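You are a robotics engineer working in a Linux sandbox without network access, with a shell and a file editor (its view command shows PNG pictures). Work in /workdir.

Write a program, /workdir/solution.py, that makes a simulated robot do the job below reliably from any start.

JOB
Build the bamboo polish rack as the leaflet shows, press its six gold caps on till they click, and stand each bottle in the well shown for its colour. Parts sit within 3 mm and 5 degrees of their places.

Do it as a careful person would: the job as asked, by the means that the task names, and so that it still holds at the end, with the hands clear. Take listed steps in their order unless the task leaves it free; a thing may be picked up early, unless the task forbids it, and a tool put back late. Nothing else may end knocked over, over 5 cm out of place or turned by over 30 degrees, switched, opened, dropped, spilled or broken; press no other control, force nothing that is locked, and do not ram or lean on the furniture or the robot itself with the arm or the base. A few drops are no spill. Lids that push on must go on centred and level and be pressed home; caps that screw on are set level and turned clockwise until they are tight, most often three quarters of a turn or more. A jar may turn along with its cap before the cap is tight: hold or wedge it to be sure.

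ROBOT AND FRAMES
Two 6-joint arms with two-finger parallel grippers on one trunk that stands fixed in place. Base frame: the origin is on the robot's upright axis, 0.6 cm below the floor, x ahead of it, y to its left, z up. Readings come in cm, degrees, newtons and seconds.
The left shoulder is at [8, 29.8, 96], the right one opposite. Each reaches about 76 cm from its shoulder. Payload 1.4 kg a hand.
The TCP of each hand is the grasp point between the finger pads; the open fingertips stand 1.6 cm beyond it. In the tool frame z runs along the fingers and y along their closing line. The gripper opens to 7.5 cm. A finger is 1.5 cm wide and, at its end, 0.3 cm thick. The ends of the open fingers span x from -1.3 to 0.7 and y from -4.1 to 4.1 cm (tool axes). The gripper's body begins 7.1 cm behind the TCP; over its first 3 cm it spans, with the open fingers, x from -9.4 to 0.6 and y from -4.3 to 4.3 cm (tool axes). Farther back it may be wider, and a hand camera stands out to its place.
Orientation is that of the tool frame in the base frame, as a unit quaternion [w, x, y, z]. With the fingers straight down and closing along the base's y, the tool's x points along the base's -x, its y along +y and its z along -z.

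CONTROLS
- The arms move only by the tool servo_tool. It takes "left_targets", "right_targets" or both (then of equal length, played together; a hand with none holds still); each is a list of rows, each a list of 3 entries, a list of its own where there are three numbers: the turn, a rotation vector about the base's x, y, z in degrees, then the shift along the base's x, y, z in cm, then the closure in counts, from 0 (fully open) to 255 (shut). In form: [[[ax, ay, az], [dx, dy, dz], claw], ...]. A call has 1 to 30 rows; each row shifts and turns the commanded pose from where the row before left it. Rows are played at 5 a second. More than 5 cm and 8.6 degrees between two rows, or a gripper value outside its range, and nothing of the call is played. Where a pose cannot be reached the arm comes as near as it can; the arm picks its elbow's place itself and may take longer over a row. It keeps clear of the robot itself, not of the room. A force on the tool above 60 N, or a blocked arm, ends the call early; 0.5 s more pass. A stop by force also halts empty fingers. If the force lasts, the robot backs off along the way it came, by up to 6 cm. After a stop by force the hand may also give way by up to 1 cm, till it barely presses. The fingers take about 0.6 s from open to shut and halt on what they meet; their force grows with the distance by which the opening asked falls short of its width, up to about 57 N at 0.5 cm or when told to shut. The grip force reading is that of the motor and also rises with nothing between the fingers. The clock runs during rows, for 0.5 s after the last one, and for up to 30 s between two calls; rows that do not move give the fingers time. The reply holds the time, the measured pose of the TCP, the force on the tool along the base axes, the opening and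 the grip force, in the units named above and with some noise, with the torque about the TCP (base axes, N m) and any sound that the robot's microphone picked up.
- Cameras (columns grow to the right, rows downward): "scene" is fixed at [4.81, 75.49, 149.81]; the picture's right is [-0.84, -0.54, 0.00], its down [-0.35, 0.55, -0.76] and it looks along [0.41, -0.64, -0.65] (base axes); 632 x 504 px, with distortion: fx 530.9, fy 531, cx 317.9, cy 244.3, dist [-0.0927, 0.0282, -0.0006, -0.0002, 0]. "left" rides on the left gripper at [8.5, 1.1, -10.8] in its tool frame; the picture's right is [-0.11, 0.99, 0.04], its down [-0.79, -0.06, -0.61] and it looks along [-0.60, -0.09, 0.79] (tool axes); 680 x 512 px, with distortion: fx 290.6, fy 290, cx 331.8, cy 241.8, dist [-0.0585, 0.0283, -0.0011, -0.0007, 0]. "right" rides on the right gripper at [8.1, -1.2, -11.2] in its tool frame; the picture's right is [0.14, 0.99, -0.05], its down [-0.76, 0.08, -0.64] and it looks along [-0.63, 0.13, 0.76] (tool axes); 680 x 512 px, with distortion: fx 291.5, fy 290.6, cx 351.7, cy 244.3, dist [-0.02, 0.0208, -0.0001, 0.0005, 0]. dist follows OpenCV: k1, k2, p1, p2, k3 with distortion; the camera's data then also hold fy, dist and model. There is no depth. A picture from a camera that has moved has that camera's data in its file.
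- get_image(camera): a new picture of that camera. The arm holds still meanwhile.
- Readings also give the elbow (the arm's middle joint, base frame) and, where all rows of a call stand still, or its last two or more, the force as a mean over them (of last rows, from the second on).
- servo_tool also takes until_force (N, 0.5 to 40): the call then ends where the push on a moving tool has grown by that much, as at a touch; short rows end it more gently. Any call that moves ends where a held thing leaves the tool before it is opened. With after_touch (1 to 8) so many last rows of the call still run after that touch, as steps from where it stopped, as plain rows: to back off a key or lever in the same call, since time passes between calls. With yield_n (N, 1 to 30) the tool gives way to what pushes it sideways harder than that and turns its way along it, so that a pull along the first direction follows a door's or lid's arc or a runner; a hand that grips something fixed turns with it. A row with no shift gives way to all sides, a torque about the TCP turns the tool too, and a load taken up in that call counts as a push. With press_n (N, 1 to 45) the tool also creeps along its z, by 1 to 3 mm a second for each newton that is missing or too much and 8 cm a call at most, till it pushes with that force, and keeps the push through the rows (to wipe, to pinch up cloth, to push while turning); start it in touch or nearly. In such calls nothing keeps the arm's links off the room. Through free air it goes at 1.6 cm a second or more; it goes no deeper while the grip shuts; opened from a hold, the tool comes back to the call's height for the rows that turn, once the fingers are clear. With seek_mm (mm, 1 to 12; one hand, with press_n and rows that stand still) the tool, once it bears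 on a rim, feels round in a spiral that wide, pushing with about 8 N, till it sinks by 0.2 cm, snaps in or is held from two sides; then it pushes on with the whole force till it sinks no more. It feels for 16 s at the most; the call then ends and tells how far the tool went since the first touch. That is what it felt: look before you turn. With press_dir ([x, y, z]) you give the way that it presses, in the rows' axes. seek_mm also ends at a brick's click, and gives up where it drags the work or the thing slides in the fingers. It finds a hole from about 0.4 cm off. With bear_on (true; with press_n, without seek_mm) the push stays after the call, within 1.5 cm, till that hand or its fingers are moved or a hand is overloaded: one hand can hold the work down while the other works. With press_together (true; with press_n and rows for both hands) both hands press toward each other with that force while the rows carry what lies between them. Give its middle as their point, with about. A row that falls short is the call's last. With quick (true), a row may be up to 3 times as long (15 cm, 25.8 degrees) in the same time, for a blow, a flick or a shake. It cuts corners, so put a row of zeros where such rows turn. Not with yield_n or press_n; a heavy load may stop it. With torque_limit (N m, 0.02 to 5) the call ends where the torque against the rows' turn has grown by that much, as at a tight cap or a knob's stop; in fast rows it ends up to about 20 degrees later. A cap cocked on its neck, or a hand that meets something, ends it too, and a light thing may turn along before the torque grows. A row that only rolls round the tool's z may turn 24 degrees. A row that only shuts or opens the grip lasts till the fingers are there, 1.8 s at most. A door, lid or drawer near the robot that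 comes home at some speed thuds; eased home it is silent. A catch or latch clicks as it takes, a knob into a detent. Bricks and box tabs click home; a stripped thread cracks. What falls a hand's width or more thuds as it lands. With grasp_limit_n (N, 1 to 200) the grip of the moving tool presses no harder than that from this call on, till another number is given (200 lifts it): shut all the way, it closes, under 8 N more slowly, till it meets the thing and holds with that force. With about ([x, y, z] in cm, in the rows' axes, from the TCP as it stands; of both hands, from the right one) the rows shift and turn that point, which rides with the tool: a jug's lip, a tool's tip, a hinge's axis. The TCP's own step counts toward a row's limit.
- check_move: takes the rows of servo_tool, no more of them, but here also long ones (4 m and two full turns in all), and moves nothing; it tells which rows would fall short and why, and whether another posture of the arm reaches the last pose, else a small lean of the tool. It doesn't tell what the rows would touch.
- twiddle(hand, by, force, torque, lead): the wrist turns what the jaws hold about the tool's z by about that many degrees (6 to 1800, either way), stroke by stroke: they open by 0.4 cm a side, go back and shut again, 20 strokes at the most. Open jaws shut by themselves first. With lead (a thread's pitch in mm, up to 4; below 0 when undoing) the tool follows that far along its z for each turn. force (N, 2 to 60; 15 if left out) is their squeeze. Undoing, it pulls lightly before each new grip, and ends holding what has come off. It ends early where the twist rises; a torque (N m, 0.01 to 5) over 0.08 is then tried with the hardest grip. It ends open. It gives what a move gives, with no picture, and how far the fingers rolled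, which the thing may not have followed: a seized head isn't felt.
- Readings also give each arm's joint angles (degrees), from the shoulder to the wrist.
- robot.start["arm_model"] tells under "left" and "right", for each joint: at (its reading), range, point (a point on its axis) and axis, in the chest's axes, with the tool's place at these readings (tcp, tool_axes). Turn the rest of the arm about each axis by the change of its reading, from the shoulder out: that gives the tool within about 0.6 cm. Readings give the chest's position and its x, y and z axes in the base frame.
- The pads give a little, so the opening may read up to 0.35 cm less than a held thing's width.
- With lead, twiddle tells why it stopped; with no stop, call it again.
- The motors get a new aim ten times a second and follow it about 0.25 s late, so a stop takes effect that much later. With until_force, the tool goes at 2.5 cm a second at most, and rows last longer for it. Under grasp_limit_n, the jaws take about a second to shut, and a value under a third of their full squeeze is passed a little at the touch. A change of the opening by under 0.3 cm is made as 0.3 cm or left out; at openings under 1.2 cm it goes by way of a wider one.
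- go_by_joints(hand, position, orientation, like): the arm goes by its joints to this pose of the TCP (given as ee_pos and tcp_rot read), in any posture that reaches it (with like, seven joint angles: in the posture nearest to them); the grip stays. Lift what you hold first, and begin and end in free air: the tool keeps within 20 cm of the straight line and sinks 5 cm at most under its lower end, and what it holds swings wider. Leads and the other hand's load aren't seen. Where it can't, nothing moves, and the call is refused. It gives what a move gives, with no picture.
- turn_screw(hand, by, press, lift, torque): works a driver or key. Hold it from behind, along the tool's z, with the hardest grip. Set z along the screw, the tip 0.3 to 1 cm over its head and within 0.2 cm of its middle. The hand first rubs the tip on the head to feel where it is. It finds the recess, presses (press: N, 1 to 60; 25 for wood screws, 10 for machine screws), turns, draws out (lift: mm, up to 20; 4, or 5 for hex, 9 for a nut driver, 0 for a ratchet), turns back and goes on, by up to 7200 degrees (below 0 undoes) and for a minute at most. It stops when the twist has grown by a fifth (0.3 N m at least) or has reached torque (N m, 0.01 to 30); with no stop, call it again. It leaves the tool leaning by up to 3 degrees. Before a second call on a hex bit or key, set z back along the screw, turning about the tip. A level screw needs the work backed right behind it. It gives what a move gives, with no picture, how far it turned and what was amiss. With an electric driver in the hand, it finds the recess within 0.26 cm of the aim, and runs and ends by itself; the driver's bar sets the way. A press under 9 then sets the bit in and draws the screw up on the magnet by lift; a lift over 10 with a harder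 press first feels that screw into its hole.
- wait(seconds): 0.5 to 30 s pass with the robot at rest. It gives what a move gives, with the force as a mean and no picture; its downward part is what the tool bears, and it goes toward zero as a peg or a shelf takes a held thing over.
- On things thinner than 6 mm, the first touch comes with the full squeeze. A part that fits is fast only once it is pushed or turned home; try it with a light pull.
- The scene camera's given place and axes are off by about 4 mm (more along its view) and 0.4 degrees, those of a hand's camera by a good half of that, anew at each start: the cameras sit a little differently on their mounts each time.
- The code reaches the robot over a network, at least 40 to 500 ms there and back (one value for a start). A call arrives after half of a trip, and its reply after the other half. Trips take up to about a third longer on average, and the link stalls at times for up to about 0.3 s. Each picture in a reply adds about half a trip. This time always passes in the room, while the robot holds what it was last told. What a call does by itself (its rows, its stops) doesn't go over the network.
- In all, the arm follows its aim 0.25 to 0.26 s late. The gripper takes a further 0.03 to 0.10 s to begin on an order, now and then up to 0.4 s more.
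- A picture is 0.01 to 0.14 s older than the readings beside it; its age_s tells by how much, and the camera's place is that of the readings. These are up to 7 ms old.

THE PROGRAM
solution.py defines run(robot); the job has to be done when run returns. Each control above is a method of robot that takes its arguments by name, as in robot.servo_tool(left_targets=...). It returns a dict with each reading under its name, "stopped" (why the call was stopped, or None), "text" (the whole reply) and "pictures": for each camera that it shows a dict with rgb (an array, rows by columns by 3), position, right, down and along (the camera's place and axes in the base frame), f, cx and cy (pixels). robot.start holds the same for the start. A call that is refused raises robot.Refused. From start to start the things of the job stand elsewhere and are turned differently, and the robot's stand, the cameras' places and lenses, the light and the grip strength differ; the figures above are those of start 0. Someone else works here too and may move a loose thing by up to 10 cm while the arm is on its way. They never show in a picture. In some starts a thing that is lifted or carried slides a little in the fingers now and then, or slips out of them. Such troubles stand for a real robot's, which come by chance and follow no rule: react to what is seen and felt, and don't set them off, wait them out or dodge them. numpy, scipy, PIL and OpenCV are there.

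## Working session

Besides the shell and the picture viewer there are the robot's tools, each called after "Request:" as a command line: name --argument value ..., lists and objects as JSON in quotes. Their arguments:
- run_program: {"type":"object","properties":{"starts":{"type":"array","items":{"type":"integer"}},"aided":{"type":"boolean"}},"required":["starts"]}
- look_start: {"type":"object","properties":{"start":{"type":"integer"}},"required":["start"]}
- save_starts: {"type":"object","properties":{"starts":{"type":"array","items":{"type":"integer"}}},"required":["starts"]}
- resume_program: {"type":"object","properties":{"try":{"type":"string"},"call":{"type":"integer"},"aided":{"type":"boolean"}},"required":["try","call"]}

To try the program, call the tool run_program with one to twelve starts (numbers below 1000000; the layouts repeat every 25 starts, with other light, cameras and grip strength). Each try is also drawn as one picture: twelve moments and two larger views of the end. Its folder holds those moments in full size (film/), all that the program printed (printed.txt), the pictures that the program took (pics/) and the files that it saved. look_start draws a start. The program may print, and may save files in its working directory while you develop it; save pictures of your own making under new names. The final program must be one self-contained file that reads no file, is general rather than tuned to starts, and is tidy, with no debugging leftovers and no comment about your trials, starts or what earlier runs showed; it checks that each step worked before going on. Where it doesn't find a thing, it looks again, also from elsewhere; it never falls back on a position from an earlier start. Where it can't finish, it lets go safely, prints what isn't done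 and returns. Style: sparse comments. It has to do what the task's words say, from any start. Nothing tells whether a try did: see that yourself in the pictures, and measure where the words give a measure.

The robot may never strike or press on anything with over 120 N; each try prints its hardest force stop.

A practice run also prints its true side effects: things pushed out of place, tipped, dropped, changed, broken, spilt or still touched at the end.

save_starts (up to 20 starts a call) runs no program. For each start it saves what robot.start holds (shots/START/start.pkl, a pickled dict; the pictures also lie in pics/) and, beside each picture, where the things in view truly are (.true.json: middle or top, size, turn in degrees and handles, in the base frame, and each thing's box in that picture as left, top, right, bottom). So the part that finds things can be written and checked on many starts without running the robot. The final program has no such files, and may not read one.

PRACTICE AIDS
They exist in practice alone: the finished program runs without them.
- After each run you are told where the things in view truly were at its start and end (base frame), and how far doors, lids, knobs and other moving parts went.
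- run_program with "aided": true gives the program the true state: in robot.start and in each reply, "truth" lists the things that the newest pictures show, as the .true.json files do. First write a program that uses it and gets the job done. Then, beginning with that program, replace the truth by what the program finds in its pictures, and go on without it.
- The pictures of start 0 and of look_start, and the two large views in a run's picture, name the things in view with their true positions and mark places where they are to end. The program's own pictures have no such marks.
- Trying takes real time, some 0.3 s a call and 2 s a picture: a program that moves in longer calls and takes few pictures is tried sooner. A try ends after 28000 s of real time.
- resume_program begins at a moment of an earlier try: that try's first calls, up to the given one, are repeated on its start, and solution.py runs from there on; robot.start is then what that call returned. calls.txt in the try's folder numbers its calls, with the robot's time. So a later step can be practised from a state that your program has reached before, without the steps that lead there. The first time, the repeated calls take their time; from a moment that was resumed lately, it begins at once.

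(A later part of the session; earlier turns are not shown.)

```bash
cd /workdir && cat parts/i_fit.py parts/j_job.py parts/z_dev.py x_job.py build.py
```

```text
# ---------------------------------------------------------------- fitting parts by feel

class Fitting:
    """Guides the held part about its seat: a turn about the pivot, an offset and a force, all in the seat's axes."""

    def __init__(self, arm, seat, T, pivot, turn, offset):
        self.arm, self.seat, self.seated, self.pivot = arm, seat, inv(seat) @ T, np.array(pivot, float)
        self.state = {"turn": turn, "offset": offset, "force": (0, 0, 0), "at": pivot}
        self.path, self.pushes = [], []

    def target(self, turn, offset):
        return self.seat @ shift(*offset) @ about(rot(turn), self.pivot) @ self.seated @ inv(self.arm.held.local)

    def tool(self):
        return self.target(self.state["turn"], self.state["offset"])

    def then(self, rows, **changes):
        before = np.array(list(self.state.values()), float)
        self.state.update(changes)
        for turn, offset, force, at in np.linspace(before, np.array(list(self.state.values())), rows + 1)[1:]:
            self.path.append(self.arm.joints(self.target(turn, offset)))
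            point = apply(self.arm.held.local @ inv(self.seated), at)
            self.pushes.append(self.arm.push_for(self.path[-1], self.seat[:3, :3] @ force, point))
        return self

    def go(self):
        """Plays the stages so far and gives the part's pose against the seat."""
        path, pushes, self.path, self.pushes = self.path, self.pushes, [], []
        self.arm.play(path, pushes)
        off = inv(self.seat) @ self.arm.tool() @ self.arm.held.local @ inv(self.seated)
        note("  at", rotvec(off[:3, :3]), apply(off, self.pivot) - self.pivot, "F", self.arm.reply[self.arm.hand + "_force"], "asked", *self.state.values())  # dev
        return off


def side_entry(s):
    return np.array([0, 7.5 * s, 0]), (-6, 7, 0), (-0.25, -0.55, (BASE_TOP - SLOT_FLOOR) * s)


def fit_side(fitting, s):
    """The back corner finds the slot's wall, sinks, finds the slot's end, and the rest follows it in."""
    depth = (BASE_TOP - SLOT_FLOOR) * s
    fitting.then(3, offset=(-0.25, -0.55, depth)).then(2, force=(0, 0, -1.5))
    fitting.then(4, offset=(0.05, -0.55, depth - 0.3), force=(1.5, 0, -1.5))
    off = fitting.then(5, turn=(-6, 0, 0), offset=(0, -0.5, 0.2), force=(0, 0, -0.5)).go()
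    if apply(off, fitting.pivot)[2] > depth - 0.35:
        return False
    fitting.then(4, offset=(0, -0.05, 0.15), force=(0, 1.2, 0))
    fitting.then(8, turn=(0, 0, 0), offset=(0, 0, 0), force=(0, 1.0, -1.5), at=(0, 2, 0))
    off = fitting.then(3, force=(0, 0, -6), at=(0, 0, 0)).then(3, force=(0, 0, -1)).go()
    return apply(off, [fitting.pivot, -fitting.pivot])[:, 2].max() < 0.4


def shelf_entry(s):
    return np.zeros(3), (11, 0, 0), (0, -0.25, PEG_HEIGHT * s)


def fit_shelf(fitting, s):
    """Laid askew on the two pegs, the shelf is drawn back till their tips catch in its holes."""
    tip, holes = PEG_HEIGHT * s, [(-SLOT_X * s, 0, 0), (SLOT_X * s, 0, 0)]
    fitting.then(3, offset=(0, -0.25, tip)).then(2, force=(0, 0, -1.5))
    fitting.then(5, offset=(0, 0.1, tip - 0.2), force=(0, 1.6, -1.5))
    off = fitting.then(6, turn=(0, 0, 0), offset=(0, 0, tip - 0.8), force=(0, 0.3, -1.5)).go()
    if apply(off, holes)[:, 2].max() > tip - 0.35:
        return False
    off = fitting.then(5, offset=(0, 0, 0), force=(0, 0, -1)).then(3, force=(0, 0, -6)).then(3, force=(0, 0, -1)).go()
    return apply(off, holes)[:, 2].max() < 0.4


def cap_entry(s):
    return np.zeros(3), (16, 0, 0), (0, -0.15, (PEG_HEIGHT - SHELF_TOP) * s)


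def fit_cap(fitting, s):
    tip = (PEG_HEIGHT - SHELF_TOP) * s
    fitting.then(3, offset=(0, -0.15, tip)).then(2, force=(0, 0, -1.5))
    fitting.then(4, offset=(0, 0.1, tip - 0.2), force=(0, 1.5, -1.5))
    fitting.then(6, turn=(0, 0, 0), offset=(0, 0, tip - 0.6), force=(0, 0.3, -1.5)).go()
    clicks = fitting.arm.clicks
    off = fitting.then(3, offset=(0, 0, 0.2), force=(0, 0, -3)).go()
    if off[2, 3] > tip - 0.25:
        return False
    for force in range(8, 50, 5):
        fitting.then(2, force=(0, 0, -force)).go()
        if fitting.arm.clicks > clicks:
            break
    fitting.then(2 + force // 6, offset=(0, 0, 0), force=(0, 0, -1)).go()
    return True


def bottle_entry(s):
    return np.zeros(3), (0, 0, 0), (0, 0, (SHELF_TOP - WELL_FLOOR) * s)


def fit_bottle(fitting, s):
    rim = (SHELF_TOP - WELL_FLOOR) * s
    off = fitting.then(3, offset=(0, 0, rim)).then(4, offset=(0, 0, 0)).then(2, force=(0, 0, -1.5)).go()
    return off[2, 3] < rim - 0.4


FITS = {SIDE: (side_entry, fit_side), SHELF: (shelf_entry, fit_shelf), CAP: (cap_entry, fit_cap), BOTTLE: (bottle_entry, fit_bottle)}


def entry_motion(shape, seat, s):
    pivot, turn, offset = FITS[shape][0](s)
    return seat @ shift(*offset) @ about(rot(turn), pivot) @ inv(seat)


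# ---------------------------------------------------------------- the job

def between_pads(shape, local, point):
    """A part's pose in the tool once the closing fingers have centred and aligned it."""
    across = local[1, :3]
    across = unit(across * (1, 1, 0)) if not shape.period else np.round(across * (np.abs(across) == np.abs(across).max()) / np.abs(across).max())
    grip = apply(local, point)
    return shift(0, -grip[1], 0) @ about(rot(np.cross(local[:3, :3] @ across, (0, 1, 0)) / RAD), grip) @ local


class Job:
    def __init__(self, robot):
        self.bench = Bench(robot)
        self.world, self.planner = self.bench.world, Planner(self.bench)
        self.built = {}

    def peg(self, end, row, height):
        """A point on a peg's axis, at a height above its step."""
        return apply(self.world.place_of(self.built[SIDE, end]), np.array([0, ROW_Y[row], STEP_TOP[row] + height]) * self.world.scale)

    def seat(self, place):
        """The pose that a part has to take, going by the parts that are already there."""
        shape, *index = place
        base, s = self.bench.base.local, self.world.scale
        if shape is SIDE:
            return base @ shift(index[0] * SLOT_X * s, 0, SLOT_FLOOR * s)
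        if shape is SHELF:
            a, b = (self.peg(end, index[0], PEG_HEIGHT) for end in (-1, 1))
            return pose(rz(np.arctan2(*(b - a)[1::-1]) / RAD), (a + b) / 2 - UP * PEG_HEIGHT * s)
        if shape is CAP:
            return pose(base[:3, :3], self.peg(index[1], index[0], PEG_HEIGHT) - UP * (PEG_HEIGHT - SHELF_TOP) * s)
        return self.world.place_of(self.built[SHELF, index[0]]) @ shift(WELL_X[index[1]] * s, 0, WELL_FLOOR * s)

    def look(self, arm):
        return arm.look()

    def pick(self, thing, stop):
        arm, hold, world = self.bench.use(stop.arm.hand), stop.hold, self.world
        world.reframe(thing, inv(world.place_of(thing)) @ stop.T)
        arm.claw, arm.width = arm.counts(hold.opening), max(arm.width, hold.opening)
        arm.travel(arm.joints(raised(stop.T @ hold.tool, stop.height)))
        self.look(arm)
        if thing.fit is not None and thing.fit < 0.3:
            raise Trouble(f"the {thing.shape.name} isn't where it was")
        arm.slide(world.place_of(thing) @ hold.tool)
        arm.trim(0.12)
        arm.grip(0)
        note("  grip", arm.width, hold.width, arm.reply[arm.hand + "_grasp_force"])  # dev
        if abs(arm.width - hold.width) > 0.4:
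            raise Trouble(f"the {thing.shape.name} wasn't gripped")
        world.hand_over(thing, arm.hand, arm.hand, arm.q)
        world.constrain(thing, between_pads(thing.shape, thing.local, hold.point), (0, 1, 0, 1, 0, 1),
                        (0.4, 1.0, 0.4, 0.05, 0.04, 0.05), PAD * UP)
        arm.held = thing
        arm.slide(raised(arm.tool(), 3.5))
        self.look(arm)

    def release(self, arm, carrier, hold, height):
        thing = arm.held
        self.world.hand_over(thing, carrier, arm.hand, arm.q)
        self.world.loosen(thing, np.array([1, 1, 0.5, 0.06, 0.06, 0.08]))
        arm.held = None
        arm.grip(hold.opening)
        arm.slide(raised(arm.tool(), height), learn=0.3)

    def put_down(self, thing, stop):
        arm = stop.arm
        fitting = Fitting(arm, shift(*stop.T[:3, 3]), stop.T, np.zeros(3), (0, 0, 0), (0, 0, 3))
        arm.travel(arm.joints(fitting.tool()))
        self.look(arm)
        fitting.then(3, offset=(0, 0, 0.5)).then(3, offset=(0, 0, 0)).then(1, force=(0, 0, -1)).go()
        self.release(arm, None, stop.hold, stop.height)
        self.look(arm)

    def insert(self, thing, place, stop):
        arm, s = stop.arm, self.world.scale
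        entry, fit = FITS[thing.shape]
        pivot, turn, offset = entry(s)
        way = pose(rz(round(yaw_of(inv(self.seat(place)) @ stop.T) / 15) * 15))

        def poised(height):
            seat = self.seat(place)
            return Fitting(arm, seat, seat @ way, pivot, turn, offset + UP * height)

        arm.travel(arm.joints(poised(3.5).tool()))
        for _ in range(3):
            self.look(arm)
            arm.slide(poised(0.9).tool())
            self.look(arm)
            fitting = poised(0.6)
            arm.slide(fitting.tool())
            arm.trim(0.1)
            keep("fit", self, place, stop, fitting)  # dev
            fitted = fit(fitting, s)
            self.world.loosen(self.bench.base, on_table(0.15, 0.6))
            if fitted:
                break
            arm.slide(raised(arm.tool(), 1.5), learn=0)
            arm.slide(poised(2).tool())
        else:
            raise Trouble(f"the {thing.shape.name} wouldn't go in")
        self.world.reframe(thing, inv(way))
        self.release(arm, self.bench.base, stop.hold, stop.height)
        self.look(arm)
        note("  seated", twist_of(inv(self.seat(place)) @ self.world.place_of(thing)), thing.fit)  # dev
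        self.built[place] = thing

    def install(self, thing, place):
        while place not in self.built:
            pick, put, final = self.planner.carry(thing, self.seat(place))
            note("CARRY", thing.shape.name, place[1:], pick.arm.hand, "tilt", round(180 - lean_of(pick.hold.tool)), pick.hold.point, pick.cost, put.cost, final)  # dev
            self.pick(thing, pick)
            if final:
                self.insert(thing, place, put)
            else:
                self.put_down(thing, put)

    def loose(self, shape):
        return [thing for thing in self.world.all(shape) if thing not in self.built.values()]

    def places(self):
        yield from ((SIDE, end) for end in (1, -1))
        yield from ((SHELF, row) for row in range(3))
        yield from ((CAP, row, end) for row in (2, 1, 0) for end in (-1, 1))
        yield from ((BOTTLE, row, column) for row in (2, 1, 0) for column in (2, 1, 0))

    def build(self):
        for place in self.places():
            if place in self.built:
                continue
            keep("step", self)  # dev
            if DEV.get("stop") == len(self.built): return  # dev
            if place[0] is BOTTLE:
                thing = self.bottles[3 * (2 - place[1]) + place[2]]
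            else:
                thing = min(self.loose(place[0]), key=lambda thing: thing.local[0, 3])
            self.install(thing, place)


# ---------------------------------------------------------------- development only
import os, pickle, time, copy, sys, traceback
np.set_printoptions(precision=2, suppress=True, linewidth=200)
DEV = {"out": None, "n": 0, "t0": time.time(), "draw": True}


def note(*a):
    print(f"[{DEV['n']}]", *[round(float(x), 2) if isinstance(x, (float, np.floating)) else x for x in a], file=DEV["out"], flush=True)


class Recorder:
    def __init__(s, robot, n=0):
        s.robot, s.start, s.Refused = robot, robot.start, robot.Refused
        DEV["out"] = open("out.txt", "w"); DEV["n"] = n; s.log = open("calls.pkl", "wb"); s.put("start", {}, robot.start)
    def put(s, name, kw, r):
        pickle.dump((DEV["n"], name, kw, dict(r, pictures={c: {k: v for k, v in p.items() if k != "rgb"} for c, p in r["pictures"].items()})), s.log); s.log.flush()
    def __getattr__(s, name):
        def call(**kw):
            DEV["n"] += 1
            r = getattr(s.robot, name)(**kw); s.put(name, kw, r)
            if name != "get_image":
                extra = [l for l in r["text"].split("\n") if l.strip() and not l.startswith(("left_", "right_", "chest", "clock", "left joints", "right joints"))]
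                if extra: note("TEXT", extra)
            return r
        return call


class Pick(pickle.Pickler):
    def persistent_id(s, o):
        if isinstance(o, Shape): return ("shape", o.name)
        if isinstance(o, type) and globals().get(o.__name__) is o: return ("class", o.__name__)
        if type(o).__name__ in ("Recorder", "Replay", "Fake"): return ("robot", 0)
    def reducer_override(s, o):
        if isinstance(o, View): return object.__new__, (View,), dict(o.__dict__, cache={})
        return NotImplemented


class Fake: pass


def load(path, robot=Fake()):
    class U(pickle.Unpickler):
        def persistent_load(s, k):
            if k[0] == "shape": return [v for v in globals().values() if isinstance(v, Shape) and v.name == k[1]][0]
            return globals()[k[1]] if k[0] == "class" else robot
    return U(open(path, "rb")).load()


def keep(tag, *state):
    if DEV["out"]:
        os.makedirs("state", exist_ok=True)
        with open(f"state/{DEV['n']:03d}_{tag}.pkl", "wb") as f: Pick(f).dump(state)


def overlay(w, view, z=1, mask=False):
    im = view.rgb[..., ::-1].copy()
    if mask: im[cv2.morphologyEx(view.clear.astype(np.uint8), cv2.MORPH_GRADIENT, np.ones((2, 2))) > 0] = (255, 100, 0)
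    im = cv2.resize(im, None, fx=z, fy=z, interpolation=cv2.INTER_CUBIC); tool = view.pose @ inv(w.bracket(view.hand))
    th = [t for t in w.things if not t.lost and (t.carrier == view.hand or t.carrier not in SIGN)]
    pl = [(t.shape, w.place_of(t, tool)) for t in th]
    for t, (s, T) in zip(th, pl):
        p, uv, n = w.visible_outline(view, s, T, pl)
        if not len(uv): continue
        d, f = view.find_edges(uv, n, np.full(len(uv), 2.))
        for u, g in zip(uv, f & (abs(d) < 1.2)): cv2.circle(im, tuple((((u + .5) * z - .5) * 16).round().astype(int)), 10, (0, 255, 0) if g else (0, 0, 255), -1, cv2.LINE_AA, 4)
    return im


def saw(w, view):
    bad = [f"{t.shape.name}{w.things.index(t)}:{t.fit:.2f}" for t in w.things if t.fit is not None and (t.fit < 0.4 or t.carrier in SIGN)]
    if bad: note("  fit", *bad)
    if DEV["out"] and DEV["draw"]:
        os.makedirs("ov", exist_ok=True); cv2.imwrite(f"ov/{DEV['n']:03d}.jpg", overlay(w, view), [1, 88])
STATE = None; STOP = None
def run(robot):
    DEV['stop'] = STOP
    try:
        if STATE:
            robot = Recorder(robot, int(os.path.basename(STATE).split('_')[0])); job = load('/workdir/runs/' + STATE, robot)[0]
        else:
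            robot = Recorder(robot); job = Job(robot); job.bottles = job.bench.survey()
        job.build()
    except Exception: note(traceback.format_exc()); print('FAIL')
    keep('end', job)
    note('time', time.time() - DEV['t0'], time.process_time())
import glob,sys
def source(dev=True):
    s=''.join(open(f).read() for f in sorted(glob.glob('/workdir/parts/[a-y]_*.py')))
    if dev: return s+open('/workdir/parts/z_dev.py').read()
    return ''.join(l for l in s.splitlines(True) if not l.rstrip().endswith('# dev'))
if __name__=='__main__':
    a=sys.argv[1:]
    s=source('final' not in a)
    for x in a:
        if x.endswith('.py'): s+=open(x).read()
        elif '=' in x: s+=x+'\n'
    open('/workdir/solution.py','w').write(s); compile(s,'solution.py','exec'); print(len(s.splitlines()),'lines')
```

```bash
cd /workdir && cat parts/c_view.py parts/d_world.py
```

```text
# ---------------------------------------------------------------- pictures

class View:
    """One picture from a hand camera, with the joint readings that it was taken at."""

    def __init__(self, hand, picture, q, width):
        self.hand, self.q, self.width = hand, q, width
        self.focal = np.array([picture["f"], picture.get("fy", picture["f"])])
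        self.centre = np.array([picture["cx"], picture["cy"]])
        self.dist = np.array(picture.get("dist", np.zeros(5)), float)
        self.rgb = np.asarray(picture["rgb"], np.uint8)
        self.size = np.array(self.rgb.shape[1::-1])
        self.play = np.zeros(6)
        self.pose = self.clear = self.barely_clear = self.grey = None
        self.cache = {}

    def project(self, points):
        """Pixels of points given in the camera's frame."""
        z = np.maximum(points[..., 2], 0.05)
        x, y = points[..., 0] / z, points[..., 1] / z
        r = np.minimum(x * x + y * y, 4)
        k1, k2, p1, p2 = self.dist[:4]
        gain = 1 + k1 * r + k2 * r * r + np.clip(2 * (p1 * y + p2 * x), -0.1, 0.1)
        return np.stack([x * gain + p2 * r, y * gain + p1 * r], -1) * self.focal + self.centre

    def pixels(self, points):
        return self.project(apply(inv(self.pose), points))

    def rays(self, uv):
        camera = np.array([[self.focal[0], 0, self.centre[0]], [0, self.focal[1], self.centre[1]], [0, 0, 1]])
        flat = cv2.undistortPoints(np.asarray(uv, float).reshape(-1, 1, 2), camera, self.dist)[:, 0]
        return np.c_[flat, np.ones(len(flat))]

    def cover(self, hulls, grow):
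        """Mask of convex pieces given in the camera's frame."""
        mask = np.zeros(self.rgb.shape[:2], np.uint8)
        for hull in hulls:
            if hull[:, 2].min() > 1:
                cv2.fillConvexPoly(mask, cv2.convexHull(self.project(hull).round().astype(np.int32)), 1)
        return cv2.dilate(mask, np.ones((2 * grow + 1, 2 * grow + 1), np.uint8)) > 0

    def hide_gripper(self, camera_in_tool):
        pieces = finger_pieces(self.width) + [lattice((-8, -0.5), (-4, 4), (-10, -14))]
        uncovered = ~self.cover([apply(inv(camera_in_tool), piece) for piece in pieces], 0)
        margin = cv2.distanceTransform(np.pad(uncovered[1:-1, 1:-1], 1).astype(np.uint8), cv2.DIST_C, 3)
        self.clear, self.barely_clear = margin > 4, margin > 1

    def at(self, image, uv, *layer):
        column, row = (np.clip(uv[..., k] + 0.5, 0, self.size[k] - 1).astype(int) for k in (0, 1))
        return image[(*layer, row, column)]

    def kept(self, key, make):
        if key not in self.cache:
            self.cache[key] = make()
        return self.cache[key]

    def smooth(self):
        return self.kept("smooth", lambda: cv2.GaussianBlur(self.rgb.astype(np.float32), (0, 0), 0.7))

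    def tones(self):
        """Logarithms of red to green, green to blue and brightness."""
        def make():
            r, g, b = cv2.split(np.log(self.smooth() + 4))
            return np.dstack([r - g, g - b, np.maximum(np.maximum(r, g), b)])
        return self.kept("tones", make)

    def paint(self, name):
        """1 where the picture shows that paint, -1 where it doesn't, 0 where the gripper is in the way."""
        def make():
            red, yellow, light = cv2.split(self.tones() - self.grey.astype(np.float32))
            tint = np.hypot(red, yellow)
            dark = (light < -0.6) & (tint < 0.25 - 0.15 * np.minimum(light + 1, 0))
            if name == "wood":
                match = (red > 0.03) & (red < 0.55) & (yellow > 0.2) & (red + yellow > 0.36) & (yellow > 0.9 * red)
            elif name == "dark":
                # From overhead, a bottle's coloured top hides its black cap.
                below = ring((0, 0, -100), 48, 24)[:, :3] @ self.pose[:3, :3]
                return (2 * dark.astype(np.int8) - 1) * (self.clear & ~self.cover([np.maximum(below, (-999, -999, 5))], 0))
            elif name == "table":
                match = (tint < 0.13) & (light > -0.55) & (light < 0.35)
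            else:
                match = ~dark
            return (2 * match.astype(np.int8) - 1) * self.clear
        return self.kept(name, make)

    def votes(self, name, points, mask):
        uv = self.pixels(points)
        return self.at(self.paint(name), uv).astype(int) * self.at(mask, uv)

    def edge_distances(self):
        """For six directions of an edge's normal, the distance to the nearest such edge."""
        def make():
            dx, dy = (cv2.Sobel(self.smooth(), cv2.CV_32F, *order) for order in ((1, 0), (0, 1)))
            rows, columns = np.nonzero(cv2.Canny(dx.astype(np.int16), dy.astype(np.int16), 35, 70, L2gradient=True))
            dx, dy = dx[rows, columns], dy[rows, columns]
            angle = np.arctan2(2 * (dx * dy).sum(1), (dx * dx - dy * dy).sum(1)) / 2 / RAD
            maps = np.ones((6, *self.rgb.shape[:2]), np.uint8)
            for k, layer in enumerate(maps):
                alike = np.abs(wrap(angle - 30 * k, 180)) < 27
                layer[rows[alike], columns[alike]] = 0
                layer[:] = np.minimum(4 * cv2.distanceTransform(layer, cv2.DIST_L2, 3), 255)
            return maps
        return self.kept("edges", make)

    def find_edges(self, uv, normal, reach):
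        """Offset along each normal to the most likely edge within reach, and whether there is one."""
        steps = np.arange(-np.ceil(reach.max()) - 1, np.ceil(reach.max()) + 1.01, 0.5)
        spots = uv[:, None] + steps[:, None] * normal[:, None]
        profile = 0
        for aside in (-1.2, 0, 1.2):
            spot = (spots + aside * (normal[:, None, ::-1] * (1, -1))).astype(np.float32)
            profile = profile + cv2.remap(self.smooth(), spot, None, cv2.INTER_CUBIC, borderMode=cv2.BORDER_REPLICATE) / 3
        slope = np.linalg.norm(profile[:, 2:] - profile[:, :-2], axis=2)
        before, here, after, steps = slope[:, :-2], slope[:, 1:-1], slope[:, 2:], steps[2:-2]
        peak = (here >= before) & (here > after) & (here > 6) & (np.abs(steps) <= reach[:, None])
        score = peak * np.minimum(here, 25) * np.exp(-0.5 * (steps / (0.6 * reach[:, None])) ** 2)
        best = np.arange(len(uv)), score.argmax(1)
        bend = np.minimum(before[best] - 2 * here[best] + after[best], -1e-6)
        return steps[best[1]] + np.clip(0.25 * (before[best] - after[best]) / bend, -0.5, 0.5), score[best] > 0


# ---------------------------------------------------------------- what is where

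RESTING = np.array([0.15, 0.15, 0, 0, 0, 0.02])


def on_table(reach, turn):
    """Uncertainty of a thing that lies flat, as a twist in level axes."""
    return RESTING + (0, 0, turn, reach, reach, 0)


class Thing:
    """A part. Its pose is kept relative to its carrier: the table (None), a hand (its name) or the base."""

    def __init__(self, shape, index):
        self.shape, self.slots = shape, slice(index, index + 6)
        self.carrier = self.local = self.fit = self.colour = None
        self.in_holder = self.lost = False


class World:
    """A Kalman filter over the arms' kinematic errors and the poses of the parts, fed by edges in the pictures."""

    HEIGHT, SCALE, STAND_LIMIT, FIXED = 0, 1, 2, 59
    ARM = {"left": slice(3, 31), "right": slice(31, 59)}
    OFFSET, SAG, STAND, MOUNT, PLAY = slice(0, 6), slice(6, 10), slice(10, 16), slice(16, 22), slice(22, 28)
    ARM_DOUBT = np.array([0.7, 1, 1, 4, 3, 3, 0.3, 0.5, 2, 3, 0.3, 0.6, 0.5, 1.5, 1.5, 1.0,
                          0.25, 0.25, 0.25, 0.2, 0.2, 0.3, 0.12, 0.05, 0.05, 0.1, 0.14, 0.14])

    def __init__(self, brackets, table_height):
        self.brackets, self.things, self.grey = brackets, [], {}
        self.furniture, self.right_limit = [], -50.0
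        self.x = np.zeros(self.FIXED)
        self.x[:3] = table_height, 0.96, 8.9
        self.P = np.diag(np.r_[1.5, 0.03, 0.3, self.ARM_DOUBT, self.ARM_DOUBT] ** 2)
        for hand in SIGN:
            self.x[self.ARM[hand]][self.SAG] = 0.4, 0.6, 3.8, 6.0
            # However the joints err, the fingertips are read to within about a centimetre.
            A = self.arm_jacobians(hand, np.array([0, 20, 95, 65, 0, 0]))[0][3:]
            A[:, self.HEIGHT] = 0
            self.P -= self.P @ A.T @ np.linalg.solve(A @ self.P @ A.T + 0.5 * np.eye(3), A @ self.P)
        self.first_doubt = self.P.copy()

    @property
    def scale(self):
        return self.x[self.SCALE]

    def joint_errors(self, hand, q):
        """Offsets, sag, and a misplaced stand, which the joints follow only up to a limit."""
        errors = self.x[self.ARM[hand]]
        stand = np.linalg.solve(jacobian(hand, q), errors[self.STAND])
        stand /= max(1, np.abs(stand).max() / self.x[self.STAND_LIMIT])
        return errors[self.OFFSET] + errors[self.PLAY] + stand + (0, *errors[self.SAG] * gravity_load(q), 0)

    def links(self, hand, q):
        return raised(np.array(links(hand, q + self.joint_errors(hand, q))), -self.x[self.HEIGHT])

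    def tool(self, hand, q):
        """Where the tool truly is at these joint readings."""
        return self.links(hand, q)[-1]

    def joints(self, hand, T, rounds=2):
        """The readings at which the tool truly is at T, or None out of reach."""
        q = true = ik(hand, raised(T, self.x[self.HEIGHT]))
        if not within_limits(true, -1):
            return None
        for _ in range(rounds):
            q = true - self.joint_errors(hand, np.maximum(q, LOW_LIMIT - 4))
        return q

    def bracket(self, hand):
        return self.brackets[hand] @ nudge(self.x[self.ARM[hand]][self.MOUNT])

    def arm_jacobians(self, hand, q):
        """Twists of the tool and of the camera, each in its own frame, for a change of each state."""
        tool = self.tool(hand, q)
        J = np.zeros((6, len(self.P)))
        for k in [self.HEIGHT, *range(self.FIXED)[self.ARM[hand]]]:
            self.x[k] += 1e-4
            D = inv(tool) @ self.tool(hand, q)
            self.x[k] -= 1e-4
            J[:, k] = np.array([D[2, 1] / RAD, D[0, 2] / RAD, D[1, 0] / RAD, *D[:3, 3]]) / 1e-4
        camera = adjoint(inv(self.bracket(hand))) @ J
        camera[:, self.ARM[hand]][:, self.MOUNT] = np.eye(6)
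        return J, camera

    def all(self, shape):
        return [thing for thing in self.things if thing.shape is shape]

    def place_of(self, thing, tool=None):
        if thing.carrier is None:
            return thing.local
        return (tool if thing.carrier in SIGN else thing.carrier.local) @ thing.local

    def middle_of(self, thing):
        return apply(self.place_of(thing), thing.shape.middle * self.scale)

    def standing(self):
        return [thing for thing in self.things if thing.carrier not in SIGN and not thing.lost]

    def fixtures(self):
        return [(PLATFORM, shift(0, 0, -self.x[self.HEIGHT])), (WALL, shift(0, self.right_limit, 0))] + self.furniture

    def add(self, shape, T, doubt):
        thing = Thing(shape, len(self.P))
        self.P = np.pad(self.P, (0, 6))
        self.things.append(thing)
        self.put(thing, None, T, doubt)
        return thing

    def put(self, thing, carrier, local, doubt):
        thing.carrier, thing.local, thing.lost, thing.in_holder = carrier, local, False, False
        self.P[thing.slots] = self.P[:, thing.slots] = 0
        self.loosen(thing, doubt)

    def loosen(self, thing, doubt, pivot=None):
        """Adds uncertainty, given as a twist along the carrier's axes about the pivot."""
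        A = adjoint(inv(thing.local) @ shift(*(thing.local[:3, 3] if pivot is None else pivot))) * doubt
        self.P[thing.slots, thing.slots] += A @ A.T

    def fade(self, factor):
        """Trusts all that was learnt that many times less, though no less than at the start."""
        self.P = self.P * factor
        A = np.eye(len(self.P))[:self.FIXED]
        self.P -= self.P @ A.T @ np.linalg.solve(A @ self.P @ A.T + self.first_doubt / (1 - 1 / factor), A @ self.P)

    def age(self, held):
        """Lets old pictures count for less, and allows for a slip of the held part."""
        drift = np.r_[0, 0, 0, self.ARM_DOUBT, self.ARM_DOUBT] * 0.004
        self.P[:self.FIXED, :self.FIXED] += np.diag(drift ** 2)
        for thing in self.standing():
            self.loosen(thing, np.array([0.02, 0.02, 0.03, 0.015, 0.015, 0.002]) * (0.4 if thing.carrier else 1))
        if held:
            self.loosen(held, np.array([0.05, 0.5, 0.05, 0.04, 0.005, 0.04]), np.zeros(3))

    def carried(self, thing, tool_J):
        """The twist that a change of each state gives a part by way of its carrier."""
        if thing.carrier in SIGN:
            return adjoint(inv(thing.local)) @ tool_J
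        A = np.zeros((6, len(self.P)))
        if thing.carrier:
            A[:, thing.carrier.slots] = adjoint(inv(thing.local))
        return A

    def hand_over(self, thing, carrier, hand, q):
        """Passes a part to or from the hand, keeping what is known of its pose."""
        tool, tool_J = self.tool(hand, q), self.arm_jacobians(hand, q)[0]
        T, F = self.place_of(thing, tool), np.eye(len(self.P))
        F[thing.slots] += self.carried(thing, tool_J)
        thing.carrier, thing.local, thing.in_holder = carrier, np.eye(4), False
        thing.local = inv(self.place_of(thing, tool)) @ T
        F[thing.slots] -= self.carried(thing, tool_J)
        self.P = F @ self.P @ F.T

    def reframe(self, thing, turn):
        """Turns a symmetrical part's frame within it."""
        F = np.eye(len(self.P))
        F[thing.slots, thing.slots] = adjoint(inv(turn))
        thing.local, self.P = thing.local @ turn, F @ self.P @ F.T

    def constrain(self, thing, local, free, doubt, pivot):
        """Moves a part to where its contacts put it; only along the free axes does the earlier uncertainty stay."""
        A, F = adjoint(inv(local) @ shift(*pivot)), np.eye(len(self.P))
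        F[thing.slots, thing.slots] = (A * free) @ np.linalg.inv(A)
        thing.local, self.P = local, F @ self.P @ F.T
        self.loosen(thing, np.array(doubt), pivot)

    def locate(self, view):
        """Sets the view's camera pose from the present calibration."""
        self.x[self.ARM[view.hand]][self.PLAY] = view.play
        view.pose = self.tool(view.hand, view.q) @ self.bracket(view.hand)
        view.grey = self.grey.get(view.hand)
        if view.clear is None:
            view.hide_gripper(self.bracket(view.hand))

    def hidden(self, points, eye, placed):
        out = np.zeros(len(points), bool)
        rays = unit(points - eye)
        for shape, T in placed:
            to_middle = apply(T, shape.middle * self.scale) - eye
            near = (to_middle @ to_middle - (rays @ to_middle) ** 2 < shape.radius ** 2) & ~out
            if near.any():
                out[near] = shape.blocks(apply(inv(T), points[near]) / self.scale, apply(inv(T), eye) / self.scale)
        return out

    def visible_outline(self, view, shape, T, placed, held=False):
        """Local points, pixels and pixel normals of the edges that the view should show."""
< truncated lines 310-318 >
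...gents[keep])) - uv)[:, ::-1] * (1, -1)
        return points, uv, normal

    def agreement(self, shape, poses, views, outlines=None, blur=3.0, masks=None):
        """How well each pose agrees with the paint in the views and, given outlines, with their edges."""
        paint = {name: np.zeros((2, len(poses))) for name in shape.core}
        edge = np.zeros((2, len(poses)))
        for k, view in enumerate(views):
            seen = inv(view.pose) @ poses
            for name, points in shape.core.items():
                uv = view.project(apply_all(seen, points * self.scale))
                votes = view.at(view.paint(name), uv) * (view.at(masks[k], uv) if masks else 1)
                paint[name] += votes.mean(1), np.abs(votes).mean(1)
            if outlines and len(outlines[k][0]):
                points, _, normal = outlines[k]
                uv = view.project(apply_all(seen, points))
                layer = np.round(np.arctan2(normal[:, 1], normal[:, 0]) / RAD / 30).astype(int) % 6
                clear = view.at(view.clear, uv)
                near = np.maximum(0, 1 - view.at(view.edge_distances(), uv, layer) / (4 * blur))
                edge[0] += np.where(clear, near, 0.3).sum(1)
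                edge[1] += len(points)
        return np.min([votes / (count + 0.1) for votes, count in paint.values()], 0), edge[0] / (edge[1] + 1)

    def settle(self, shape, T, spread, views, placed=(), masks=None, count=400, rounds=5):
        """Samples poses round T, ever closer, for the one that agrees best. Gives it with both agreements."""
        random = np.random.default_rng(0)
        mean, weigh = np.zeros(6), np.linalg.inv(spread + 1e-8 * np.eye(6))
        for _ in range(rounds):
            centre = T @ nudge(mean)
            outlines = [self.visible_outline(view, shape, centre, [(shape, centre), *placed]) for view in views]
            outlines = [[part[::1 + len(part) // 90] for part in outline] for outline in outlines]
            twists = mean + random.standard_normal((count, 6)) @ np.linalg.cholesky(spread + 1e-8 * np.eye(6)).T
            twists[0] = mean
            nearest = min(np.linalg.norm(view.pose[:3, 3] - centre[:3, 3]) for view in views)
            blur = np.clip(1.5 * self.scatter(shape, spread) * views[0].focal[0] / nearest, 3, 40)
            paint, edge = self.agreement(shape, T @ nudges(twists), views, outlines, blur, masks)
            score = 0.5 * paint + edge - 0.002 * ((twists @ weigh) * twists).sum(1)
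            best = twists[np.argsort(-score)[:count // 16]]
            mean, spread = best[0], (best - best[0]).T @ (best - best[0]) / len(best) * 0.6 + 0.02 * spread
        paint, edge = self.agreement(shape, (T @ nudge(mean))[None], views, outlines, 3.0, masks)
        return T @ nudge(mean), paint[0], edge[0]

    @staticmethod
    def scatter(shape, spread):
        """Roughly how far the points of a shape stray under this covariance of its twist."""
        points = shape.skin[::1 + len(shape.skin) // 12] * (1 if shape.period else UP)
        rows = np.concatenate([np.cross(points[:, None], np.eye(3)) * RAD, np.tile(np.eye(3), (len(points), 1, 1))], 2)
        return np.sqrt(max(((rows @ spread) * rows).sum() / len(points) / 2, 0))

    def track(self, view):
        """Observes a picture. Where parts don't fit, it tries again, doubting first the arm, then those parts."""
        def snapshot():
            return self.x.copy(), self.P.copy(), [(thing.local, thing.fit) for thing in self.things], view.pose, view.play

        def restore(state):
            self.x, self.P, view.pose, view.play = state[0].copy(), state[1].copy(), *state[3:]
            for thing, (local, fit) in zip(self.things, state[2]):
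                thing.local, thing.fit = local, fit

        before = snapshot()
        quality = self.observe(view)
        best = snapshot()
        for doubt_arm in (True, False):
            misfits = [thing for thing in self.things if thing.fit is not None and thing.fit < (0.55 if thing.shape.period else 0.35)]
            if not misfits or doubt_arm and quality > 0.65:
                continue
            restore(before)
            if doubt_arm:
                self.fade(6)
            else:
                for thing in misfits:
                    if thing.carrier in SIGN:
                        self.loosen(thing, np.array([1, 5, 1, 0.4, 0.05, 0.4]), PAD * UP)
                    else:
                        self.loosen(thing, np.array([1.5, 1.5, 0.5, 0.1, 0.1, 0.15]) if thing.carrier or thing.in_holder else on_table(0.6, 3))
            other = self.observe(view, 4 if doubt_arm else 1)
            note("  retrack", doubt_arm, [t.shape.name for t in misfits], quality, other)  # dev
            if other > quality and np.mean([thing.fit or 0 for thing in misfits]) > 0.15 + np.mean([best[2][self.things.index(thing)][1] for thing in misfits]):
                quality, best = other, snapshot()
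            restore(best)

    def observe(self, view, slack=1):
        """Corrects arm and parts by one picture. Each part's fit becomes the share of its edges that were found."""
        hand = view.hand
        play = np.arange(self.FIXED)[self.ARM[hand]][self.PLAY]
        self.P[play] = self.P[:, play] = 0
        self.P[play, play] = (slack * self.ARM_DOUBT[self.PLAY]) ** 2
        self.locate(view)
        tool_J, camera_J = self.arm_jacobians(hand, view.q)
        present = [thing for thing in self.things if not thing.lost and (thing.carrier == hand or thing.carrier not in SIGN)]
        prior_x, prior_places = self.x.copy(), [thing.local for thing in self.things]
        for thing in self.things:
            thing.fit = None

        def assume(change):
            self.x = prior_x + change[:self.FIXED]
            for thing, local in zip(self.things, prior_places):
                thing.local = local @ nudge(change[thing.slots])
            tool = self.tool(hand, view.q)
            view.pose, view.play = tool @ self.bracket(hand), self.x[play]
            places = {thing: self.place_of(thing, tool) for thing in present}
            solids = [(thing.shape, T) for thing, T in places.items()]
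            return places, solids + self.furniture + [(HOLDER_RAILS, T) for thing, T in places.items() if thing.in_holder]

        def relative_jacobian(thing):
            A = self.carried(thing, tool_J) - adjoint(inv(places[thing]) @ view.pose) @ camera_J
            A[:, thing.slots] += np.eye(6)
            return A

        change, doubt = np.zeros(len(self.P)), self.P
        places, solids = assume(change)
        shown = {}
        for thing in present:
            if np.linalg.norm(places[thing][:3, 3] - view.pose[:3, 3]) < 58:
                count = len(self.visible_outline(view, thing.shape, places[thing], solids, thing.carrier == hand)[0])
                if count >= (25 if thing.shape.period else 8):
                    shown[thing] = count
        reach = {}
        for thing in sorted(shown, key=shown.get, reverse=True):
            A = relative_jacobian(thing)
            spread = A @ doubt @ A.T
            zoom = view.focal[0] / np.linalg.norm(apply(places[thing], thing.shape.middle) - view.pose[:3, 3])
            reach[thing] = 2.5 * self.scatter(thing.shape, spread) * zoom
            if reach[thing] > 8:
                others = [solid for solid in solids if solid[1] is not places[thing] or solid[0] is HOLDER_RAILS]
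                T, paint, edge = self.settle(thing.shape, places[thing], spread, [view], others, count=800, rounds=7)
                if edge > 0.4:
                    noise = np.diag(np.repeat([(2 / zoom / thing.shape.radius / RAD) ** 2, (1 / zoom) ** 2], 3))
                    gain = doubt @ A.T @ np.linalg.inv(spread + noise)
                    change, doubt = change + gain @ twist_of(inv(places[thing]) @ T), doubt - gain @ A @ doubt
                    places, solids = assume(change)

        rounds = 5 if max(reach.values(), default=0) > 4 else 3
        information = np.zeros_like(self.P)
        for step in range(rounds):
            blocks = []
            for thing in shown:
                points, uv, normal = self.visible_outline(view, thing.shape, places[thing], solids, thing.carrier == hand)
                points, uv, normal = (part[lone_edges(uv, normal)] for part in (points, uv, normal))
                if len(points) < 6:
                    continue
                span = max(2.0, np.clip(reach[thing], 3, 7) * 0.65 ** step)
                offset, found = view.find_edges(uv, normal, np.full(len(uv), span))
                thing.fit = np.mean(found & (np.abs(offset) < 1.2))
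                if step >= rounds - 1 and thing.fit < 0.3:
                    continue
                seen = inv(view.pose) @ places[thing]
                moved = view.project(apply(seen, points[:, None] + 0.01 * np.eye(3))) - uv[:, None]
                slope = (moved * normal[:, None]).sum(2) / 0.01
                rows = np.c_[np.cross(points, slope) * RAD, slope, (slope * points).sum(1) / self.scale]
                A = np.vstack([relative_jacobian(thing), np.eye(len(self.P))[self.SCALE]])
                noise = span / 4 * (1.5 if thing.shape.period else 2.5) * max(1, found.sum() / 50) ** 0.5
                blocks.append((A, rows[found], offset[found] + rows[found] @ (A @ change), span / 3.5, noise))
            for _ in range(3):
                information, pull = np.zeros_like(self.P), np.zeros(len(self.P))
                for A, rows, target, soft, noise in blocks:
                    weight = 1 / (1 + ((target - rows @ (A @ change)) / soft) ** 2) / noise ** 2
                    information += A.T @ ((rows.T * weight) @ rows) @ A
                    pull += A.T @ (rows.T @ (weight * target))
                change = np.linalg.solve(np.eye(len(pull)) + self.P @ information, self.P @ pull)
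            places, solids = assume(change)
        P = np.linalg.solve(np.eye(len(change)) + self.P @ information, self.P)
        self.P = (P + P.T) / 2
        counts = {thing: min(count, 80) for thing, count in shown.items() if thing.fit is not None}
        return sum(thing.fit * count for thing, count in counts.items()) / max(1, sum(counts.values()))

    def search(self, shape, views, rests, most, cells, spread=(0.3, 0.3, 3, 0.4, 0.4, 0.1), least=(0.3, 0.55)):
        """Poses of up to so many parts of this shape, over these spots of the table, that no known part accounts for."""
        placed = [(thing.shape, self.place_of(thing)) for thing in self.standing()] + self.furniture * (shape is CAP)
        masks = [~view.cover([apply(inv(view.pose) @ T, hull * self.scale) for other, T in placed for hull in other.hulls], 2)
                 for view in views]
        heart = next(iter(shape.core.values())).mean(0) * self.scale
        guesses = []
        for rest in rests:
            rest = pose(rest[:3, :3], rest[:3, 3] * self.scale)
            spots = cells
            for name, core in list(shape.core.items())[:None if rest[2, 2] > 0.9 else 1]:
                height = UP * apply(rest, core.mean(0) * self.scale)[2]
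                votes = np.array([view.votes(name, spots + height, mask) for view, mask in zip(views, masks)])
                spots = spots[votes.sum(0) > 0.2 * np.abs(votes).sum(0) + min(1.0, 0.3 * len(views))]
            spots = spots + UP * apply(rest, heart)[2]
            spots = np.random.default_rng(0).permutation(spots)[:4000]
            period = shape.period if abs(rest[2, 2]) > 0.9 else 360
            for yaw in np.arange(0, period or 1, 6 if shape.period else 15):
                R = rz(yaw) @ rest[:3, :3]
                poses = np.tile(pose(R), (len(spots), 1, 1))
                poses[:, :3, 3] = spots - R @ heart
                guesses.append(poses)
        guesses = np.concatenate(guesses)
        guesses = guesses[self.plausible(shape, guesses, views, masks)]
        paint = self.agreement(shape, guesses, views, masks=masks)[0]
        corners = apply_all(guesses, shape.skin[::1 + len(shape.skin) // 8])
        tried = []
        core = np.vstack(list(shape.core.values())) * self.scale
        while len(tried) < 12 + 6 * most and len(paint) and paint.max() > 0.3:
            k = paint.argmax()
            A = adjoint(pose(guesses[k][:3, :3].T)) * spread
            near = self.best_views(views, guesses[k])
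            T, _, edge = result = self.settle(shape, guesses[k], A @ A.T, near, placed, masks, 160, 3)
            if edge > least[1] - 0.15:
                T, _, edge = result = self.settle(shape, T, A @ A.T / 3, near, placed, masks, 160, 4)
            tried.append(result)
            paint[np.linalg.norm(corners - corners[k], axis=2).max(1) < 1.0 + 0.1 * shape.radius] = -1
            if edge > 0.7:
                inside = shape.distance(apply_all(inv(T) @ guesses, core).reshape(-1, 3) / self.scale) < 0.4
                paint[inside.reshape(len(guesses), -1).mean(1) > 0.3] = -1
        found = []
        for T, paint, edge in sorted(tried, key=lambda result: -0.5 * result[1] - result[2]):
            apart = all(other.distance(apply(inv(U) @ T, core) / self.scale).min() > 0.1
                        for other, U in placed + [(shape, U) for U, _ in found])
            if paint > least[0] and edge > least[1] + 0.4 * max(0, 0.8 - paint) and apart and len(found) < most:
                found.append((T, 0.5 * paint + edge))
        return found

    def plausible(self, shape, guesses, views, masks):
        """Indices of the best guesses by a quick test of a few inner points."""
        name, core = next(iter(shape.core.items()))
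        order = np.argsort(-np.linalg.norm(core - core.mean(0), axis=1))
        keep, misses = np.arange(len(guesses)), np.zeros(len(guesses))
        for tested, point in enumerate(core[order] * self.scale):
            spots = guesses[keep, :3, :3] @ point + guesses[keep, :3, 3]
            misses[keep] += sum(view.votes(name, spots, mask) for view, mask in zip(views, masks)) < 0
            keep = keep[misses[keep] <= 2 + 0.15 * tested]
        return keep[np.argsort(misses[keep] + np.random.default_rng(0).random(len(keep)))[:6000]]

    @staticmethod
    def best_views(views, T):
        """The nearest few views of a place, and a spread of the others."""
        showing = [view for view in views if view.at(view.clear, view.pixels(T[:3, 3]))] or views
        showing = sorted(showing, key=lambda view: np.linalg.norm(view.pose[:3, 3] - T[:3, 3]))
        return showing[:3] + showing[3:11][::1 + len(showing) // 8]


def lone_edges(uv, normal):
    """Leaves out edges that run so close beside another that the picture merges them."""
    keep = np.ones(len(uv), bool)
    if len(uv) > 1:
        a, b = cKDTree(uv).query_pairs(12, output_type="ndarray").T
        gap = np.abs(((uv[a] - uv[b]) * normal[a]).sum(1))
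        twins = (np.abs((normal[a] * normal[b]).sum(1)) > 0.985) & (gap > 0.8) & (gap < 2.8)
        keep[a[twins]] = keep[b[twins]] = False
    return keep
```

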